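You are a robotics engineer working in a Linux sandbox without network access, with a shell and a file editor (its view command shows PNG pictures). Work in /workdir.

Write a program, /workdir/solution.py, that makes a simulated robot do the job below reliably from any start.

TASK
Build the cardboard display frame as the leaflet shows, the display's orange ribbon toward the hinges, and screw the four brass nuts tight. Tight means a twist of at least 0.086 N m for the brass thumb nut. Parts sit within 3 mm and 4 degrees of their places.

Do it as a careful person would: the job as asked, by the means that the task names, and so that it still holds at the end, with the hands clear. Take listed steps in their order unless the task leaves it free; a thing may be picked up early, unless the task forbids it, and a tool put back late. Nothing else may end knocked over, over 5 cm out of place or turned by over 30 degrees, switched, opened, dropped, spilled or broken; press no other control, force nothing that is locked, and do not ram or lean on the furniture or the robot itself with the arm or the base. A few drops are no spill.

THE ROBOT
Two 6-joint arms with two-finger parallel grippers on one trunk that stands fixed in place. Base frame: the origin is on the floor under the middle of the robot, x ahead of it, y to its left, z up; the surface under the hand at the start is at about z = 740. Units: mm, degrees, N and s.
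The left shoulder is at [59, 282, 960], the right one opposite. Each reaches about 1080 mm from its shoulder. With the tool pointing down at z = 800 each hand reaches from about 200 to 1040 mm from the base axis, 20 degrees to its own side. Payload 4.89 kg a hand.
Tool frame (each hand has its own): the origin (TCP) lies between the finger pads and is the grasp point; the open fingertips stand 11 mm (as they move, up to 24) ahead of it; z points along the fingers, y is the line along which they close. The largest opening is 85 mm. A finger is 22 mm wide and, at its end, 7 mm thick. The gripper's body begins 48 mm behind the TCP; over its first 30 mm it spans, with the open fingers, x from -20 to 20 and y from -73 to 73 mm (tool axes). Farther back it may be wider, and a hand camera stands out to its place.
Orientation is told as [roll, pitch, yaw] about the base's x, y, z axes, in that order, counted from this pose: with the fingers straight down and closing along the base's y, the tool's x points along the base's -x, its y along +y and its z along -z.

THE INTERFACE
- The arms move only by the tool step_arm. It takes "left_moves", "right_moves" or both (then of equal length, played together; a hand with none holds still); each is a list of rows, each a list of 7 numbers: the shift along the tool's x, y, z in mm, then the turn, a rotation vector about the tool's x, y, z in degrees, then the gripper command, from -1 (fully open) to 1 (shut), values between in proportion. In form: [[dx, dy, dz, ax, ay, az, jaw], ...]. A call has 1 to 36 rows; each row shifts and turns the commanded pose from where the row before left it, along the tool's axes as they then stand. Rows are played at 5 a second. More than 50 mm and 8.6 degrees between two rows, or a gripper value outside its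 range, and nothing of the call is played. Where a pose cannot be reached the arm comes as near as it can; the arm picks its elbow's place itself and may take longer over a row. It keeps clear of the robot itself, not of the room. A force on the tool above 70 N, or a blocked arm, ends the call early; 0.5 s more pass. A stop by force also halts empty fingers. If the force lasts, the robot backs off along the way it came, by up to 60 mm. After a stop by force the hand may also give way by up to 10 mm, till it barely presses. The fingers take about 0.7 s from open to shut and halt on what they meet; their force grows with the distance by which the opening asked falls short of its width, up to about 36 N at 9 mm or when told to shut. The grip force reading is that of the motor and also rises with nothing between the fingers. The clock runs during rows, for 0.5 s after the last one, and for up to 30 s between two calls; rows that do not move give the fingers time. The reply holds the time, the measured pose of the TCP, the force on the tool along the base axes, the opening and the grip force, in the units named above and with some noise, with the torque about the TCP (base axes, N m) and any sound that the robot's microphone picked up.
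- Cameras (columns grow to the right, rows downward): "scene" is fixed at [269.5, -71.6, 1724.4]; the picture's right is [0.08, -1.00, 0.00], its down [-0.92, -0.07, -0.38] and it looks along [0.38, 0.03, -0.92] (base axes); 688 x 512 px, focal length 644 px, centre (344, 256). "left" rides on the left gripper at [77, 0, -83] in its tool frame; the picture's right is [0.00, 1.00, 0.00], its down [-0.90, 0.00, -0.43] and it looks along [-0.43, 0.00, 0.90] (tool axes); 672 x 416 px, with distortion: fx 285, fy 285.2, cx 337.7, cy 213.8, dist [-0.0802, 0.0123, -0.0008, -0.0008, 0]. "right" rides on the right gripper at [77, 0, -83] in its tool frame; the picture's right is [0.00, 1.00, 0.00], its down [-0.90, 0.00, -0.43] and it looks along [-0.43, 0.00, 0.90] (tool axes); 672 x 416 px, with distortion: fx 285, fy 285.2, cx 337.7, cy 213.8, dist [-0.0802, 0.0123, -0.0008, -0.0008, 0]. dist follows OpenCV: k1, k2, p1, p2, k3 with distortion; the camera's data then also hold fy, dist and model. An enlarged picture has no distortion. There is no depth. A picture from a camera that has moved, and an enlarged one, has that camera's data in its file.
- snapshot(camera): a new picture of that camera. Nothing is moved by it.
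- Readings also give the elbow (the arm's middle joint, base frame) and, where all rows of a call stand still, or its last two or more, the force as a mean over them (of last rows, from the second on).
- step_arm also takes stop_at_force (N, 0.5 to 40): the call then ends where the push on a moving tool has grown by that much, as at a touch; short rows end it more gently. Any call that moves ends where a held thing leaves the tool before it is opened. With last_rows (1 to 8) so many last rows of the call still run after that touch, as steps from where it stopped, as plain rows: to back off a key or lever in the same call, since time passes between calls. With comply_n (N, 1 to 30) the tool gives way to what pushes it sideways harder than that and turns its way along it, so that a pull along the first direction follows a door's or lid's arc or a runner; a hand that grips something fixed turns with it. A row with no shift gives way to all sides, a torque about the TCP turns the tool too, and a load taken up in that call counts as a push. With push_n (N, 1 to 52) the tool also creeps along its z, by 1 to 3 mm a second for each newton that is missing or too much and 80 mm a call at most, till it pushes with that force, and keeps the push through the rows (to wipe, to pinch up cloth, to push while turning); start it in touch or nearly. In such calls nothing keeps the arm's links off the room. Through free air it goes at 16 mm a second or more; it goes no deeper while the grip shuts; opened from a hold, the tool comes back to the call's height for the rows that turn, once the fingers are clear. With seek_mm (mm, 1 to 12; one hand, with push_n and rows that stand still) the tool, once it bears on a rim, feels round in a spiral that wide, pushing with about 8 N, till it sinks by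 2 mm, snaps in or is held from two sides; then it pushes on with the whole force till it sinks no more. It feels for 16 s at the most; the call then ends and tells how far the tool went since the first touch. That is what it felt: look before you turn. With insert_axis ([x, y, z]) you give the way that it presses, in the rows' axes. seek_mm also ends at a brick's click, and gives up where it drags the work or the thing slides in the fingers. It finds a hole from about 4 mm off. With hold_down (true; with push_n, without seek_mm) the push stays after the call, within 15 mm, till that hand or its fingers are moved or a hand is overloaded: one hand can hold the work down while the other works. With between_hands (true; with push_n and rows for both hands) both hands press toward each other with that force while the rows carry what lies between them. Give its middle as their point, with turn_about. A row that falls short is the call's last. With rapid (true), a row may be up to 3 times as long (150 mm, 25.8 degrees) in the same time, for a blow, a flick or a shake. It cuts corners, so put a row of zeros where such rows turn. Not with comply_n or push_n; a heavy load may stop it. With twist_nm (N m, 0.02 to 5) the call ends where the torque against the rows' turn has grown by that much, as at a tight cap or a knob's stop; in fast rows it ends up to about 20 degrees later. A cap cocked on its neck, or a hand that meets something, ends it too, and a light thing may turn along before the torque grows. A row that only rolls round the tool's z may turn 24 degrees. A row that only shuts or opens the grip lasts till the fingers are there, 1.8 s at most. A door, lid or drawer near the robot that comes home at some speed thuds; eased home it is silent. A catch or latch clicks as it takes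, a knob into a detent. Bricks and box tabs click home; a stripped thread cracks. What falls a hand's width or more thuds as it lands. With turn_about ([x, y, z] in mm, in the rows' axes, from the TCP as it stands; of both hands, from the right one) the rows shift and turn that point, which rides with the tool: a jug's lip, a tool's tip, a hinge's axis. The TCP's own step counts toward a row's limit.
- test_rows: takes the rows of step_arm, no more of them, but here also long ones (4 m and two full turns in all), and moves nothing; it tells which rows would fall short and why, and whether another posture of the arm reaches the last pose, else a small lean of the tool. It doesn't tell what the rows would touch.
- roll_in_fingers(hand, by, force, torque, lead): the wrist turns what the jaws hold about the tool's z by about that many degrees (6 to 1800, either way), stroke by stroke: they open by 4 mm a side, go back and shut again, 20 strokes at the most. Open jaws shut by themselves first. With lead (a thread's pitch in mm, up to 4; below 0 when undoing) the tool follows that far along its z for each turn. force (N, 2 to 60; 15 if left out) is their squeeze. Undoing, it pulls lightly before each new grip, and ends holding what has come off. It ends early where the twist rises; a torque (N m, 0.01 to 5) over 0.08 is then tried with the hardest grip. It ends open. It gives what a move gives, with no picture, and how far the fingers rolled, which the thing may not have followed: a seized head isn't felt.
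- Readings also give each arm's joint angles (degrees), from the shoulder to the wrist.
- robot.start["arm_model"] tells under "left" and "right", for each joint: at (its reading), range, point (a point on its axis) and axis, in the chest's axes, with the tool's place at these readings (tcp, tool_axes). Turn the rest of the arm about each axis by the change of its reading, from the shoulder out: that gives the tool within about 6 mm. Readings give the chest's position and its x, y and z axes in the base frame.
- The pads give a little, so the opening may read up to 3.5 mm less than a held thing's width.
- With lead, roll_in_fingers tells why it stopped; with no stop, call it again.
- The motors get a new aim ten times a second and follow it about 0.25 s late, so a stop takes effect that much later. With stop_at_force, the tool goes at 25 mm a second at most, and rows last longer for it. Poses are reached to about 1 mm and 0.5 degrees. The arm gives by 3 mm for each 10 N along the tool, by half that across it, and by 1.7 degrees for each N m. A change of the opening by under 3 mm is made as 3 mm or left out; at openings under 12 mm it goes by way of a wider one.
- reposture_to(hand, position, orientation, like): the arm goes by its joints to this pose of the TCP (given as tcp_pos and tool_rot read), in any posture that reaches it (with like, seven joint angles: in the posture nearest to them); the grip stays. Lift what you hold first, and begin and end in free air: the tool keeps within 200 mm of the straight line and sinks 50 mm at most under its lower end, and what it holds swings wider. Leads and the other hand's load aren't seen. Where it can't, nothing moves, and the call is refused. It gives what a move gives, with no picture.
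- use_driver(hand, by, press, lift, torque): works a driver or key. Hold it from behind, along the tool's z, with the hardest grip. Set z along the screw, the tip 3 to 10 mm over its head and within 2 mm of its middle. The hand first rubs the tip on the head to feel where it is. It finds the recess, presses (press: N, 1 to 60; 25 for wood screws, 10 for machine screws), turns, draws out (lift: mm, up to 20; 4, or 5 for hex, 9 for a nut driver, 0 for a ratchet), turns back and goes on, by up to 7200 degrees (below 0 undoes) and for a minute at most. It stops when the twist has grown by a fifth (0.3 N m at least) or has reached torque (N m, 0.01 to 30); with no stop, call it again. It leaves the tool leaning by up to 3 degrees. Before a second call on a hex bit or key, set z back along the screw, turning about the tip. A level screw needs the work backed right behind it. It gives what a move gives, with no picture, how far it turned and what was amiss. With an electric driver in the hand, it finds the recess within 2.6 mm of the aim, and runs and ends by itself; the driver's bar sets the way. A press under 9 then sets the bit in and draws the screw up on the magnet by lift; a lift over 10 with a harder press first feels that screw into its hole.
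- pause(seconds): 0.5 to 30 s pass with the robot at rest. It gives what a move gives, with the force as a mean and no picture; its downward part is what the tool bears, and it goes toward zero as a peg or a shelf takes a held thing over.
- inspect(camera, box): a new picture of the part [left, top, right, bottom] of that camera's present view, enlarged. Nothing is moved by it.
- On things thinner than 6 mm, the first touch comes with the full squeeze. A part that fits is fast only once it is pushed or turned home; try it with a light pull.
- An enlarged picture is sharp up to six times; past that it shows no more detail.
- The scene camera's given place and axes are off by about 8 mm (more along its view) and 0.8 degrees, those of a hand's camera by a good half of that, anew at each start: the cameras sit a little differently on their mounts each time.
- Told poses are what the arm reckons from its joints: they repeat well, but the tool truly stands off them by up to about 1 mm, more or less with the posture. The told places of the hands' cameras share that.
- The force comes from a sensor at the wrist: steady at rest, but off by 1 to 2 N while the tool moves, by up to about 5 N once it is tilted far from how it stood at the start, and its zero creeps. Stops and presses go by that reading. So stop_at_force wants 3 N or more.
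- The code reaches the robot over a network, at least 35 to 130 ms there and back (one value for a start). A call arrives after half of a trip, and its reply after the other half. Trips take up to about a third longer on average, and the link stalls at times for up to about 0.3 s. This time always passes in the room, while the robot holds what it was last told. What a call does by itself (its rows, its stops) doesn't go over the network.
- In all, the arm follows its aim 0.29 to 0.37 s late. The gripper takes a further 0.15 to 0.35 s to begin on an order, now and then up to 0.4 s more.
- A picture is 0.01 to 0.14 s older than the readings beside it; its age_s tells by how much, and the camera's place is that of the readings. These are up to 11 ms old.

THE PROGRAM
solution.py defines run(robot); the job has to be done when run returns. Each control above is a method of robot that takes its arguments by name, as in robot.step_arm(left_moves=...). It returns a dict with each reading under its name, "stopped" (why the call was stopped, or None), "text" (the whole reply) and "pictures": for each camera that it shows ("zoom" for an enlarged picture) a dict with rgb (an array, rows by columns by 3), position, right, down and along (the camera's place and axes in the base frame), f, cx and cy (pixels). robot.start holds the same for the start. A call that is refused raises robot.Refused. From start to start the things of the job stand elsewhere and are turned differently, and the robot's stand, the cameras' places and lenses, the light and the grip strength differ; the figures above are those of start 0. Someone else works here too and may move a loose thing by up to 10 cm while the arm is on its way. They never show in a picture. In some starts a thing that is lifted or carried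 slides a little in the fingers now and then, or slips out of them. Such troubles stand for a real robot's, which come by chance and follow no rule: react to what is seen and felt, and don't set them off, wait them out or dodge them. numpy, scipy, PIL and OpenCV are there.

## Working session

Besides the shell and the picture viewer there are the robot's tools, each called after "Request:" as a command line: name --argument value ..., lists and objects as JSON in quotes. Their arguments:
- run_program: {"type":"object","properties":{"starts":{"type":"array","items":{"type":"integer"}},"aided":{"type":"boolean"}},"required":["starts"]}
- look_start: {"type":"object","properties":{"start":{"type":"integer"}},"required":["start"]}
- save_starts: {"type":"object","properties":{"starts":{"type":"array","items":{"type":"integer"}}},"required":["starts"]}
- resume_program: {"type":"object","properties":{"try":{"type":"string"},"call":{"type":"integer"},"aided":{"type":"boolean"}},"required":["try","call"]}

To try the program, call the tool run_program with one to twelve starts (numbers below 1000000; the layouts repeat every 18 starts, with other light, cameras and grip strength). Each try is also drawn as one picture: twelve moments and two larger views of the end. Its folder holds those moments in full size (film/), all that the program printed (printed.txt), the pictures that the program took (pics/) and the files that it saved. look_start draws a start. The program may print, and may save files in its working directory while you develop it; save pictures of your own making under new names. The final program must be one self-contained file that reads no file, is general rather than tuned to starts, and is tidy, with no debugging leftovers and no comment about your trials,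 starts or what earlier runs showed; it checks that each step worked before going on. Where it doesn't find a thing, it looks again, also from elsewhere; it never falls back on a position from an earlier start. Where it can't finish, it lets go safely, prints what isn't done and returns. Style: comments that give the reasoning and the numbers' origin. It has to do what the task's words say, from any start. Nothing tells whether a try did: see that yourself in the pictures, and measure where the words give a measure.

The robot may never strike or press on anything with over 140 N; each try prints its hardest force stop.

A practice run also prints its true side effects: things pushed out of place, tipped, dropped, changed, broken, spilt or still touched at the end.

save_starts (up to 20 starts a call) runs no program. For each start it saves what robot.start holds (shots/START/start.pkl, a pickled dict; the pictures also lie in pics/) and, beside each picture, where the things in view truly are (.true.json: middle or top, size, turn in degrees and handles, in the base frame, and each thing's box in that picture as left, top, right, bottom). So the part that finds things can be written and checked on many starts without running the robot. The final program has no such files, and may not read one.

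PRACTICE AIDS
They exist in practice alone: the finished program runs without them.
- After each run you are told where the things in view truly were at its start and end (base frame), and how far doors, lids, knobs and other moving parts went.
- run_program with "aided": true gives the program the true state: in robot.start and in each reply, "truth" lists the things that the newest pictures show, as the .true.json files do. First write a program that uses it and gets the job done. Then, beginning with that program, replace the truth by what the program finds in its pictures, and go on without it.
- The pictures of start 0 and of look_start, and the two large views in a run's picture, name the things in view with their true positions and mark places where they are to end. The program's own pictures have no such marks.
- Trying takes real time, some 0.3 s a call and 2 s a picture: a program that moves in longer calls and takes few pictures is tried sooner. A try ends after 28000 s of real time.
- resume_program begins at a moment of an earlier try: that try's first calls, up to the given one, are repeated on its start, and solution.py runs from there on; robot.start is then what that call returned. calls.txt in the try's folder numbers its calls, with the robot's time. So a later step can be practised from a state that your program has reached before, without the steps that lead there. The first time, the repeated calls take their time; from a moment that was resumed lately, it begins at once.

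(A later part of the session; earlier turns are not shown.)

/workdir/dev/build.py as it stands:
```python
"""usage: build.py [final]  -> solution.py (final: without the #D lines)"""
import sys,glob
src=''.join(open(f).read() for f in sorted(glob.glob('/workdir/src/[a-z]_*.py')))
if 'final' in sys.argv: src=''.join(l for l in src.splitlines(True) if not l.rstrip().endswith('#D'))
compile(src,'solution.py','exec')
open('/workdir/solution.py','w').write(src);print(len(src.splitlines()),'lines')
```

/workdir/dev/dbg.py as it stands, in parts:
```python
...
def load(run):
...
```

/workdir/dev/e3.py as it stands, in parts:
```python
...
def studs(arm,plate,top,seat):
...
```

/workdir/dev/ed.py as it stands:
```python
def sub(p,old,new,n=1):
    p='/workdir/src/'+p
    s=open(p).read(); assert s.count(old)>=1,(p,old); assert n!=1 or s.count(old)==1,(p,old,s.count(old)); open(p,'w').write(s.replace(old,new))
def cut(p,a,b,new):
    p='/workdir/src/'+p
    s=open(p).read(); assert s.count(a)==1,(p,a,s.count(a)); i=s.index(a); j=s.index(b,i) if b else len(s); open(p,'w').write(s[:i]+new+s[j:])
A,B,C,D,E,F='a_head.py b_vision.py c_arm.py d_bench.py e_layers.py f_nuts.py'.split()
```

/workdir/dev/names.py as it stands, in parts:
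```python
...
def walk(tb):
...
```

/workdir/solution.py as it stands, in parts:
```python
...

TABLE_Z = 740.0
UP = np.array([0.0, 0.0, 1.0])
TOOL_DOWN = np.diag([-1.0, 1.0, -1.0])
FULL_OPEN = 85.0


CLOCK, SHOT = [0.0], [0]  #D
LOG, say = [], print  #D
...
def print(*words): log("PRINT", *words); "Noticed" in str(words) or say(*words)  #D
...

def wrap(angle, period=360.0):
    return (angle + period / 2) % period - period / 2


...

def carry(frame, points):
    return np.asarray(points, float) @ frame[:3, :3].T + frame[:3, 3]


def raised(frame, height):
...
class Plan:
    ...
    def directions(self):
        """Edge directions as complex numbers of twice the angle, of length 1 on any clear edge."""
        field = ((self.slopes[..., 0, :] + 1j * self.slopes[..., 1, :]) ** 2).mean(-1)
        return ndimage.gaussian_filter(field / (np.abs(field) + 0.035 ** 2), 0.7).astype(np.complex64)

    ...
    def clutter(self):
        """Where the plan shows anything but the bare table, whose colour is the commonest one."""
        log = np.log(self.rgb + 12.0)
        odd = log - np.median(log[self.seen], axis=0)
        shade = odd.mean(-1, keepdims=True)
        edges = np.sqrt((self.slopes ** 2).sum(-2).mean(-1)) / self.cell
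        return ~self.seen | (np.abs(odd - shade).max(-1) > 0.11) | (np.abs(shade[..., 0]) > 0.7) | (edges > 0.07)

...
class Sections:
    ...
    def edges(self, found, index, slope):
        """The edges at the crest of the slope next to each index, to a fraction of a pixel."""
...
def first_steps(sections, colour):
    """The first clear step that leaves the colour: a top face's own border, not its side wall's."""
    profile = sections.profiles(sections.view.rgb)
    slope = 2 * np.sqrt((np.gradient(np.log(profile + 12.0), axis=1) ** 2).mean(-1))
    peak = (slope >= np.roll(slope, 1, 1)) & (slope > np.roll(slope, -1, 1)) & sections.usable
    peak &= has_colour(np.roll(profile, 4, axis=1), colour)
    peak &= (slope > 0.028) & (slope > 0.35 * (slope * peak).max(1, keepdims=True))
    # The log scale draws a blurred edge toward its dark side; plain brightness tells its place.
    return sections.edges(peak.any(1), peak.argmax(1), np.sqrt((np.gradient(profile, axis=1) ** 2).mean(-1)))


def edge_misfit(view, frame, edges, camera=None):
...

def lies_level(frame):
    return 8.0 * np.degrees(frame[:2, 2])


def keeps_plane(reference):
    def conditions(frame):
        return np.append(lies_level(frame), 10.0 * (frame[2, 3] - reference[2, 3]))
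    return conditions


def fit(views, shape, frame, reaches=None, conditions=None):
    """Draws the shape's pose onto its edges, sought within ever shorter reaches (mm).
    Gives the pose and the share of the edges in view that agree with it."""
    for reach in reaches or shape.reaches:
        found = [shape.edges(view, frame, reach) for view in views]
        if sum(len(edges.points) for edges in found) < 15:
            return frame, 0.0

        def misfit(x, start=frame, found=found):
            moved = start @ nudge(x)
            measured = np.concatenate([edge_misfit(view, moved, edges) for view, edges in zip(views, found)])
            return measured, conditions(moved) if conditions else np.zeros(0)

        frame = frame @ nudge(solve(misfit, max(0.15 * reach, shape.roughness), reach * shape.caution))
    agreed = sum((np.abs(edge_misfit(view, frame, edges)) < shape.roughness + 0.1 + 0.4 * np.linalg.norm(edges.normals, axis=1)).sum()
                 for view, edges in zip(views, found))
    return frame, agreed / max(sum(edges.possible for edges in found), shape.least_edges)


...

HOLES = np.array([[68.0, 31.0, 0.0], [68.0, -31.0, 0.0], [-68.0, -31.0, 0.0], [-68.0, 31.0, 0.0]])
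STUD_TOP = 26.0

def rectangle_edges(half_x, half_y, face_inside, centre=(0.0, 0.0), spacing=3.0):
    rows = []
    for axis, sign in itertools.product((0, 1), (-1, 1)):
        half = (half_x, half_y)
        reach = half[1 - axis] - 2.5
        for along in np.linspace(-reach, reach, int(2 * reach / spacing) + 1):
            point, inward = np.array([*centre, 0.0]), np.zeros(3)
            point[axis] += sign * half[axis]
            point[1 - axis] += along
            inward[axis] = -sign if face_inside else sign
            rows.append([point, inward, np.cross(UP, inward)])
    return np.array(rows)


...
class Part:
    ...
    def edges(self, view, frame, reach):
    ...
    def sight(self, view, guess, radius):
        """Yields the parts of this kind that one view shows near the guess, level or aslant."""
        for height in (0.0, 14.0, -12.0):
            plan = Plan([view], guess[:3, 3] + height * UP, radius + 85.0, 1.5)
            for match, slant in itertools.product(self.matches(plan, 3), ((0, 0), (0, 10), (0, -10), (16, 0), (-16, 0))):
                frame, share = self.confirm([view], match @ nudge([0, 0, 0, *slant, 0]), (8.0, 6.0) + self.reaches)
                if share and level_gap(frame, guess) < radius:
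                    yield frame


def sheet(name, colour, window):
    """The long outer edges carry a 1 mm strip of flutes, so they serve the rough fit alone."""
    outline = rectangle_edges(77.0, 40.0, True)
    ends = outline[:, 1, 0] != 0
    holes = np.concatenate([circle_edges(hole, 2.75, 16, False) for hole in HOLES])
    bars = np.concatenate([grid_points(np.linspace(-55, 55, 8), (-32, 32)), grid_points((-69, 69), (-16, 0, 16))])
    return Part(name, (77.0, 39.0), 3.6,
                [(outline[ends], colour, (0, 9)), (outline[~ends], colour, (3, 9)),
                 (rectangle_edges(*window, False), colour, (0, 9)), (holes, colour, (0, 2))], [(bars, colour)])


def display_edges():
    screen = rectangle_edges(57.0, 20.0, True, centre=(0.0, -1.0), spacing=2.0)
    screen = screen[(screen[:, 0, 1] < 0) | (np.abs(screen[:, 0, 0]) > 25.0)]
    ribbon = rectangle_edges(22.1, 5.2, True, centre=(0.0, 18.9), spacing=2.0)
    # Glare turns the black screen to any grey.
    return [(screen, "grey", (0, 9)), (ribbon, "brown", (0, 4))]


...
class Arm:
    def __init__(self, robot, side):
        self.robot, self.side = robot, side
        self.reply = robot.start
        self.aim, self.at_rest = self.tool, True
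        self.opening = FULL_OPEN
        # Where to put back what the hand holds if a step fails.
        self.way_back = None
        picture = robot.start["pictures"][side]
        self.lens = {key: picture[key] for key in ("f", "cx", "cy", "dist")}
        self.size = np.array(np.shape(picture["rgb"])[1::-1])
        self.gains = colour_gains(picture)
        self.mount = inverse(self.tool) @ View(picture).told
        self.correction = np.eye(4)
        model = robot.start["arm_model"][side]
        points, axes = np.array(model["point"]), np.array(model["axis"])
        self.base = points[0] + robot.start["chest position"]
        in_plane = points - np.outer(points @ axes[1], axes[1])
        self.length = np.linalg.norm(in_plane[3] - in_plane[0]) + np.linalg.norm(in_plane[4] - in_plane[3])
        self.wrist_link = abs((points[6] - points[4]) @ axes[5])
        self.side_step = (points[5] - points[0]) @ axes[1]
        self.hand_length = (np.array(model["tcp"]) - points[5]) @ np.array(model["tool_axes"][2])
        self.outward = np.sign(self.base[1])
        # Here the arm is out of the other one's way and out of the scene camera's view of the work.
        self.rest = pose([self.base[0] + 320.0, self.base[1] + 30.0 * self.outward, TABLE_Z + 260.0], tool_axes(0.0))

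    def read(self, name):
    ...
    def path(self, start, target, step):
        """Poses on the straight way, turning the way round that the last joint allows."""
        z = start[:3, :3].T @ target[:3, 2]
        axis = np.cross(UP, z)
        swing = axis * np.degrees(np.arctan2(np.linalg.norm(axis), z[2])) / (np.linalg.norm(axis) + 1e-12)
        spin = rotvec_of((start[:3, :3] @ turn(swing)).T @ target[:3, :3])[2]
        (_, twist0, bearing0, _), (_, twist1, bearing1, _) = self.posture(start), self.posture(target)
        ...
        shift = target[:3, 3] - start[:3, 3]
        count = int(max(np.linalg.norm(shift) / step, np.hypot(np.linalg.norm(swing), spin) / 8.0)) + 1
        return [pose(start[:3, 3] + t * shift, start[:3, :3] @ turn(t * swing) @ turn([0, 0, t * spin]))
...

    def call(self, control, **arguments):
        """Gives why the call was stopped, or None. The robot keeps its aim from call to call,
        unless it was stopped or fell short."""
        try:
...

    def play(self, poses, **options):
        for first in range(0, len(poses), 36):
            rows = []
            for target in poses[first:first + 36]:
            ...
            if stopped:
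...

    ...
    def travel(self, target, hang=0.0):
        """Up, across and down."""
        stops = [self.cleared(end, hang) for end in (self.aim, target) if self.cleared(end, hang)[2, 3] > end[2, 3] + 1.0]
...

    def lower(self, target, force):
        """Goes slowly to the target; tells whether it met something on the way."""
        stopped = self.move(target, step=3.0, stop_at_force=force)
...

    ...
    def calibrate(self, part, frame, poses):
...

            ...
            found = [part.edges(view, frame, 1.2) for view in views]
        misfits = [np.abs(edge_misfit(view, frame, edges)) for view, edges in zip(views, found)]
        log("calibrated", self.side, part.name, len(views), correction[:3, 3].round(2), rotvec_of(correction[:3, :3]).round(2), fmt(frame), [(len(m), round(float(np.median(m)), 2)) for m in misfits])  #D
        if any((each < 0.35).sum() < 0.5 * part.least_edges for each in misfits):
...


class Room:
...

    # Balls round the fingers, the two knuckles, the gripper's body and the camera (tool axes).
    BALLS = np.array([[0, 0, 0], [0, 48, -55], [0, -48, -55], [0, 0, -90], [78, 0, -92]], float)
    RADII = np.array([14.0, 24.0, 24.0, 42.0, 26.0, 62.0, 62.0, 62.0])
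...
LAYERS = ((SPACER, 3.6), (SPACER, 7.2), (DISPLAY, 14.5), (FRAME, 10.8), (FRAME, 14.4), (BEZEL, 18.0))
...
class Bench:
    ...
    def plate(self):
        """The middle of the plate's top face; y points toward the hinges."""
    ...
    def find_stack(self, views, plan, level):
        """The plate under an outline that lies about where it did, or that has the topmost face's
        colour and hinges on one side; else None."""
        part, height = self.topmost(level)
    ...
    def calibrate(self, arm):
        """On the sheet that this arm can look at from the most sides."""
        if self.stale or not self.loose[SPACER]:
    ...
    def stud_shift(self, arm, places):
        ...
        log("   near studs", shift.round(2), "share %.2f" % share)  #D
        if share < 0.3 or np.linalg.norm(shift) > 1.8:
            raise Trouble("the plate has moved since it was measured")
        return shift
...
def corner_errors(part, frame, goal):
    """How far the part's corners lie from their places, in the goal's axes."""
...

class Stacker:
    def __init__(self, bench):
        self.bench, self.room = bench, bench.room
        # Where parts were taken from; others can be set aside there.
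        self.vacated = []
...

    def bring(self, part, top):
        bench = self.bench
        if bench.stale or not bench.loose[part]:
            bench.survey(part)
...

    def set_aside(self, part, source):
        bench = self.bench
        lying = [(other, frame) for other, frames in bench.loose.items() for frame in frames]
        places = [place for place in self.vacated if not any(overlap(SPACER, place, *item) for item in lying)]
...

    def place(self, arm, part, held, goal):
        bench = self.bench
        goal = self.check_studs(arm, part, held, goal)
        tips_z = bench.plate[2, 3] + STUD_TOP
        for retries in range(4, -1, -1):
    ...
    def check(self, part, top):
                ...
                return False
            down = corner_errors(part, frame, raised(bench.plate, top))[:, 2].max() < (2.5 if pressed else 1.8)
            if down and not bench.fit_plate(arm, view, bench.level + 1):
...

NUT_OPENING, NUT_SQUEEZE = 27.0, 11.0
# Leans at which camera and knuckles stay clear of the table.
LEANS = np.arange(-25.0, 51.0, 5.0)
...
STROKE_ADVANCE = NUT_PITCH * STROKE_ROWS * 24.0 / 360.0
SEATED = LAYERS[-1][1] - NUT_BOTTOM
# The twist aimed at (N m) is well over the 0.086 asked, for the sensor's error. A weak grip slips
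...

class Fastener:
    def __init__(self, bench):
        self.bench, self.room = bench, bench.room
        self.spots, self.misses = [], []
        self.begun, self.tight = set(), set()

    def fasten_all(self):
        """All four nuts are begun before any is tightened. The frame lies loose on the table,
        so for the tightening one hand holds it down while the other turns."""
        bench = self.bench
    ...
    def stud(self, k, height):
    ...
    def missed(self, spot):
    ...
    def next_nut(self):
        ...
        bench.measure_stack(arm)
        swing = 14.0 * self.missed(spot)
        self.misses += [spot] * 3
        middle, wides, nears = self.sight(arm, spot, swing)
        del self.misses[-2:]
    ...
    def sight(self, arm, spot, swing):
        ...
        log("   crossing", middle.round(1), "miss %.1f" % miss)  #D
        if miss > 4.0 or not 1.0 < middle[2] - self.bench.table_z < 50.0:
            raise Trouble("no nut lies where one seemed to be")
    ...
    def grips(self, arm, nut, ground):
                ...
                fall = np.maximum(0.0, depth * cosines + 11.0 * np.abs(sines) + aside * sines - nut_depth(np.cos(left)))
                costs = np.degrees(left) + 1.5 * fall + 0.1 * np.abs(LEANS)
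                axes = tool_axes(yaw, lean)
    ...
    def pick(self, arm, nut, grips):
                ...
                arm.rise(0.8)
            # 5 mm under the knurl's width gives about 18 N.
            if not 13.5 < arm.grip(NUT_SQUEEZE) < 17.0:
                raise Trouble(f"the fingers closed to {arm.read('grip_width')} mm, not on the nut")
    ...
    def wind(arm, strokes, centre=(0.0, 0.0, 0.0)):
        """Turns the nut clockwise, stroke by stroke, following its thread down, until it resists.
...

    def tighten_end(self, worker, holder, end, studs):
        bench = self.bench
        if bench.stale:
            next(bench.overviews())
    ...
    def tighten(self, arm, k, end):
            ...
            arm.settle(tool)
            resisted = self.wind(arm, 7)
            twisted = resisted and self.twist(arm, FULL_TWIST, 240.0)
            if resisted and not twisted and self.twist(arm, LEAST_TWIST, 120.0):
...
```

```bash
cd /workdir && python dev/build.py final && cp solution.py /tmp/before.py && cat > /tmp/e.py <<'EOF'
exec(open('/workdir/dev/ed.py').read())
sub(A,'''TABLE_Z = 740.0
UP = np.array([0.0, 0.0, 1.0])
TOOL_DOWN = np.diag([-1.0, 1.0, -1.0])
FULL_OPEN = 85.0
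''','''UP = np.array([0.0, 0.0, 1.0])
# From the robot's description: the table's height, the tool's axes with the fingers down, the largest opening.
TABLE_Z = 740.0
TOOL_DOWN = np.diag([-1.0, 1.0, -1.0])
FULL_OPEN = 85.0
''')
sub(A,'''def wrap(angle, period=360.0):
    return''','''def wrap(angle, period=360.0):
    """The like angle that lies nearest to zero."""
    return''')
sub(A,'''def carry(frame, points):
    return''','''def carry(frame, points):
    """Points that are given in the frame, in the axes that the frame is given in."""
    return''')

sub(B,'''        """Edge directions as complex numbers of twice the angle, of length 1 on any clear edge."""''',
'''        """Edge directions as complex numbers of twice the angle, of length 1 on any clear edge.
        A slope of under 3.5 % a cell is mostly grain."""''')
sub(B,'''        """Where the plan shows anything but the bare table, whose colour is the commonest one."""''',
'''        """Where the plan shows anything but the bare table, whose colour is the commonest one.
        A shadow keeps that tint within 11 %, takes half of the light (0.7) at most, and has soft edges."""''')
sub(B,'''    peak &= (slope > 0.028) &''','''    # Clear means above the grain, 3 % a pixel, and a third of the line's strongest step at least.
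    peak &= (slope > 0.028) &''')
sub(B,'''def lies_level(frame):
    return''','''def lies_level(frame):
    """A condition for a fit: a degree of tilt counts as much as 8 mm on one edge point."""
    return''')
sub(B,'''def keeps_plane(reference):
    def''','''def keeps_plane(reference):
    """Conditions for a fit: the shape stays level, at this height."""
    def''')
sub(B,'''    agreed = sum((np.abs(edge_misfit''','''    # An edge agrees if it lies within the shape's roughness, a tenth of a mm and 0.4 of a pixel.
    agreed = sum((np.abs(edge_misfit''')
sub(B,'''HOLES = np.array([[68.0''','''# The studs' places in the plate's frame, which the sheets' holes share, and their height over the plate.
HOLES = np.array([[68.0''')
sub(B,'''def rectangle_edges(half_x, half_y, face_inside, centre=(0.0, 0.0), spacing=3.0):
''','''def rectangle_edges(half_x, half_y, face_inside, centre=(0.0, 0.0), spacing=3.0):
    """Edge rows for an outline or a window. They keep 2.5 mm off the corners, where two edges mix."""
''')
sub(B,'''        """Yields the parts of this kind that one view shows near the guess, level or aslant."""''',
'''        """Yields the parts of this kind that one view shows near the guess, level or aslant.
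        The heights span table to rest; the slants are those of a sheet with one side on the studs."""''')
sub(B,'''    """The long outer edges carry a 1 mm strip of flutes, so they serve the rough fit alone."""''',
'''    """A sheet 154 by 78 by 3.6 mm, with holes of 5.5 mm and a window of this half size. The long
    outer edges carry a 1 mm strip of flutes, so they serve the rough fit alone."""''')
sub(B,'''def display_edges():
''','''def display_edges():
    """The screen's outline, and the ribbon's, which lies on the +y side and hides the screen's edge there."""
''')

sub(C,'''        picture = robot.start["pictures"][side]
''','''        # The camera: its lens, its told place on the hand, and what calibration adds to that place.
        picture = robot.start["pictures"][side]
''')
sub(C,'''        model = robot.start["arm_model"][side]
''','''        # The arm's build, as far as it takes to tell what is within reach.
        model = robot.start["arm_model"][side]
''')
sub(C,'''        count = int(max(np.linalg.norm(shift) / step''','''        # A row may turn 8.6 degrees.
        count = int(max(np.linalg.norm(shift) / step''')
sub(C,'''        unless it was stopped or fell short."""''','''        unless it was stopped or fell short, which shows as twice its own error of 1 mm and 0.5 degrees."""''')
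sub(C,'''    def play(self, poses, **options):
''','''    def play(self, poses, **options):
        """One row a pose, 36 rows a call. Gives why it was stopped, or None."""
''')
sub(C,'''        """Up, across and down."""''','''        """Up, across and down, in rows of 40 mm (50 are allowed); half as fast with a load."""''')
sub(C,'''        """Goes slowly to the target; tells whether it met something on the way."""''',
'''        """Goes slowly to the target; tells whether it met something on the way. The force must be
        over 3 N, as the sensor errs by 2 N in motion."""''')
sub(C,'''        misfits = [np.abs(edge_misfit(view, frame, edges)) for view, edges in zip(views, found)]
''','''        # Each view has to agree, to a third of a mm, at a good part of its edges.
        misfits = [np.abs(edge_misfit(view, frame, edges)) for view, edges in zip(views, found)]
''')
sub(C,'''    # Balls round the fingers, the two knuckles, the gripper's body and the camera (tool axes).
''','''    # Balls round the fingers, the two knuckles, the gripper's body and the camera (tool axes);
    # the last three radii are those of the wrist's housings.
''')

sub(D,'''        colour and hinges on one side; else None."""''','''        colour and hinges on one side; else None. The scene camera errs by 8 mm and 0.8 degrees,
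        which makes 22 mm on the table."""''')
sub(D,'''        """On the sheet that this arm can look at from the most sides."""''','''        """Calibrates the hand's camera on the sheet that it can look at from the most sides."""''')
sub(D,'''        if share < 0.3 or np.linalg.norm(shift) > 1.8:
''','''        # The arm's own error changes by a mm or so with its posture; more means that the plate has slid.
        if share < 0.3 or np.linalg.norm(shift) > 1.8:
''')

sub(E,'''class Stacker:
    def''','''class Stacker:
    """Lays the layers on the plate one by one, and looks at each before it fetches the next."""

    def''')
sub(E,'''    def bring(self, part, top):
''','''    def bring(self, part, top):
        """Fetches a part of this kind and lays it at that height, or first clears the way to it."""
''')
sub(E,'''    def set_aside(self, part, source):
''','''    def set_aside(self, part, source):
        """Moves a sheet that is in the way to where another one lay, so that it can be taken again."""
''')
sub(E,'''    def place(self, arm, part, held, goal):
''','''    def place(self, arm, part, held, goal):
        """Lines the part up 2.5 mm over the studs' tips, or the display over the window that its back
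        fits in, lowers it by touch and lets go. If it catches, it is lifted and measured anew."""
''')
sub(E,'''            down = corner_errors(part, frame, raised(bench.plate, top))''','''            # Down means that no corner stands half a sheet too high.
            down = corner_errors(part, frame, raised(bench.plate, top))''')

sub(F,'''NUT_OPENING, NUT_SQUEEZE = 27.0, 11.0
''','''# Open, the fingers pass the knurl by 5.5 mm a side; 5 mm under its width they hold it with about 20 N.
NUT_OPENING, NUT_SQUEEZE = 27.0, 11.0
''')
sub(F,'''            # 5 mm under the knurl's width gives about 18 N.
''','''''')
sub(F,'''SEATED = LAYERS''','''# The height over the plate of a nut's middle when it is down on the bezel.
SEATED = LAYERS''')
sub(F,'''class Fastener:
    def __init__(self, bench):
        self.bench, self.room = bench, bench.room
        self.spots, self.misses = [], []
        self.begun''','''class Fastener:
    """Puts a nut on each stud and screws it tight."""

    def __init__(self, bench):
        self.bench, self.room = bench, bench.room
        # Places where nuts seem to lie, and one entry for each count against a place.
        self.spots, self.misses = [], []
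        # The studs, by number, whose nuts are on their threads, and those that are finished.
        self.begun''')
sub(F,'''        swing = 14.0 * self.missed(spot)
        self.misses''','''        swing = 14.0 * self.missed(spot)
        # The counts are entered beforehand, and taken back as the steps succeed.
        self.misses''')
sub(F,'''        if miss > 4.0 or not 1.0''','''        # The two rays must meet, above the table and no higher than a nut on a stud.
        if miss > 4.0 or not 1.0''')
sub(F,'''                costs = np.degrees(left) + 1.5 * fall''','''                # Costs are in degrees of tilt left over; a drop, a lean and a shallow or crowded grip add to them.
                costs = np.degrees(left) + 1.5 * fall''')
sub(F,'''    def tighten_end(self, worker, holder, end, studs):
''','''    def tighten_end(self, worker, holder, end, studs):
        """Tightens the nuts at one end of the frame while the other end is held down."""
''')
sub(F,'''            resisted = self.wind(arm, 7)
''','''            # Seven strokes make 4.9 mm, more than the thread that is left.
            resisted = self.wind(arm, 7)
''')
EOF
python /tmp/e.py && python dev/build.py final && python - <<'EOF'
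import ast
def strip(p):
    t=ast.parse(open(p).read())
    for n in ast.walk(t):
        if isinstance(n,(ast.FunctionDef,ast.ClassDef,ast.Module)) and ast.get_docstring(n) is not None:
            n.body=n.body[1:] or [ast.Pass()]
    return sorted(ast.dump(n) for n in t.body)
print('same code:',strip('/tmp/before.py')==strip('/workdir/solution.py'))
EOF
python dev/names.py; grep -n "#D\|log(\"\|SHOT\|CLOCK\|fmt(\|open(" solution.py
```

```text
1765 lines
1805 lines
same code: True
unused local points face_share 398
unused local colour face_share 398
unused local out contour 574
unused local hull edges 586
unused local gains wide_views 1006
unused local lying set_aside 1238
unused local seen find_spots 1489
unused local taken find_spots 1489
unused local start wind 1690
unused globals {'run'}
max line 138
```

```bash
cd /workdir && python -m pyflakes solution.py 2>&1 | head; cat dev/names.py | head -40; sed -n 1,40p solution.py; tail -22 solution.py; grep -n -i "trial\|\bstarts\?\b\|\bruns\?\b\|earlier\|tried\|debug\|TODO" solution.py | grep "#\|\"\"\"" 
```

```text
python3.13: No module named pyflakes
import ast,builtins,symtable,sys
src=open('/workdir/solution.py').read()
t=symtable.symtable(src,'s','exec')
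g={s.get_name() for s in t.get_symbols() if s.is_assigned() or s.is_imported() or s.is_namespace()}
used=set()
def walk(tb):
    for s in tb.get_symbols():
        if s.is_referenced() and (s.is_global()):
            used.add(s.get_name())
            if s.get_name() not in g and not hasattr(builtins,s.get_name()): print('undefined',s.get_name(),'in',tb.get_name(),tb.get_lineno())
        if tb.get_type()=='function' and s.is_local() and s.is_assigned() and not s.is_referenced() and not s.is_parameter() and s.get_name()!='_':
            def free(tb2,n): return any(any(x.get_name()==n and x.is_free() for x in c.get_symbols()) or free(c,n) for c in tb2.get_children())
            if not free(tb,s.get_name()): print('unused local',s.get_name(),tb.get_name(),tb.get_lineno())
    for c in tb.get_children(): walk(c)
walk(t)
print('unused globals',g-used)
tree=ast.parse(src)
attrs={n.attr for n in ast.walk(tree) if isinstance(n,ast.Attribute) and isinstance(n.ctx,ast.Load)}
for c in [n for n in tree.body if isinstance(n,ast.ClassDef)]:
    for f in c.body:
        if isinstance(f,ast.FunctionDef) and f.name not in attrs and not f.name.startswith('__'): print('unused method',c.name,f.name)
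print('max line',max(len(l) for l in src.splitlines() if not l.endswith('#D')))
"""Builds the cardboard display frame and screws its four thumb nuts tight.

The leaflet's order is kept: two brown spacers on the back plate's studs, the display with its
ribbon toward the hinges, two white frames, the green bezel, four nuts. The scene camera tells
roughly where things lie; all that is touched is first measured by the hand's own camera.
Lengths are in mm, angles in degrees. The parts' sizes are measured from enlarged pictures.
"""

import itertools
from collections import namedtuple
from contextlib import suppress
from functools import cached_property

import cv2
import numpy as np
from scipy import fft, ndimage
from scipy.spatial.transform import Rotation

UP = np.array([0.0, 0.0, 1.0])
# From the robot's description: the table's height, the tool's axes with the fingers down, the largest opening.
TABLE_Z = 740.0
TOOL_DOWN = np.diag([-1.0, 1.0, -1.0])
FULL_OPEN = 85.0


class Trouble(Exception):
    """A step did not work; the text says what was seen or felt."""


# ---------------------------------------------------------------- poses (4 x 4 matrices)

def unit(v):
    return v / np.linalg.norm(v, axis=-1, keepdims=True)


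def wrap(angle, period=360.0):
    """The like angle that lies nearest to zero."""
    return (angle + period / 2) % period - period / 2


    def twist(arm, torque, turn_by):
        """From the last joint's middle, with the hardest grip. Tells whether the torque was felt."""
        arm.move(pose(arm.aim[:3, 3], tool_axes(arm.bearing(arm.aim[:3, 3]) + 60.0)))
        stopped = arm.call("roll_in_fingers", hand=arm.side, by=turn_by, force=36.0, torque=torque, lead=NUT_PITCH)
        arm.aim = arm.tool
        arm.grip(NUT_OPENING)
        return "torque asked" in (stopped or "")


def run(robot):
    bench = Bench(robot)
    fastener = Fastener(bench)
    if all(any(bench.attempt(bench.calibrate, arm) for _ in range(4)) for arm in bench.arms):
        Stacker(bench).lay_all()
    if bench.level == len(LAYERS):
        fastener.fasten_all()
    for arm in bench.arms:
        bench.attempt(bench.park, arm)
    undone = [f"lay the {part.name}" for part, _ in LAYERS[bench.level:]]
    if len(fastener.tight) < len(HOLES):
        undone.append(f"screw {len(HOLES) - len(fastener.tight)} of the nuts tight")
    print("Not done: " + ", ".join(undone) + "." if undone else "The frame is built and its four nuts are tight.")
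965:        """Runs a step; if it fails, lets go safely and gives None."""
1170:        # The arms and grip directions with which the present layer has been tried.
1697:                # The way back starts from where the hand truly is, so that errors do not add up.
1755:        """Runs the nut down and twists it tight. It counts as tight when the wrist has felt the
```

```bash
cd /workdir && cp solution.py /workdir/dev/final_v1.py && md5sum solution.py
```

```text
450c35fd566c9df628db44eeb5155f12  solution.py
```

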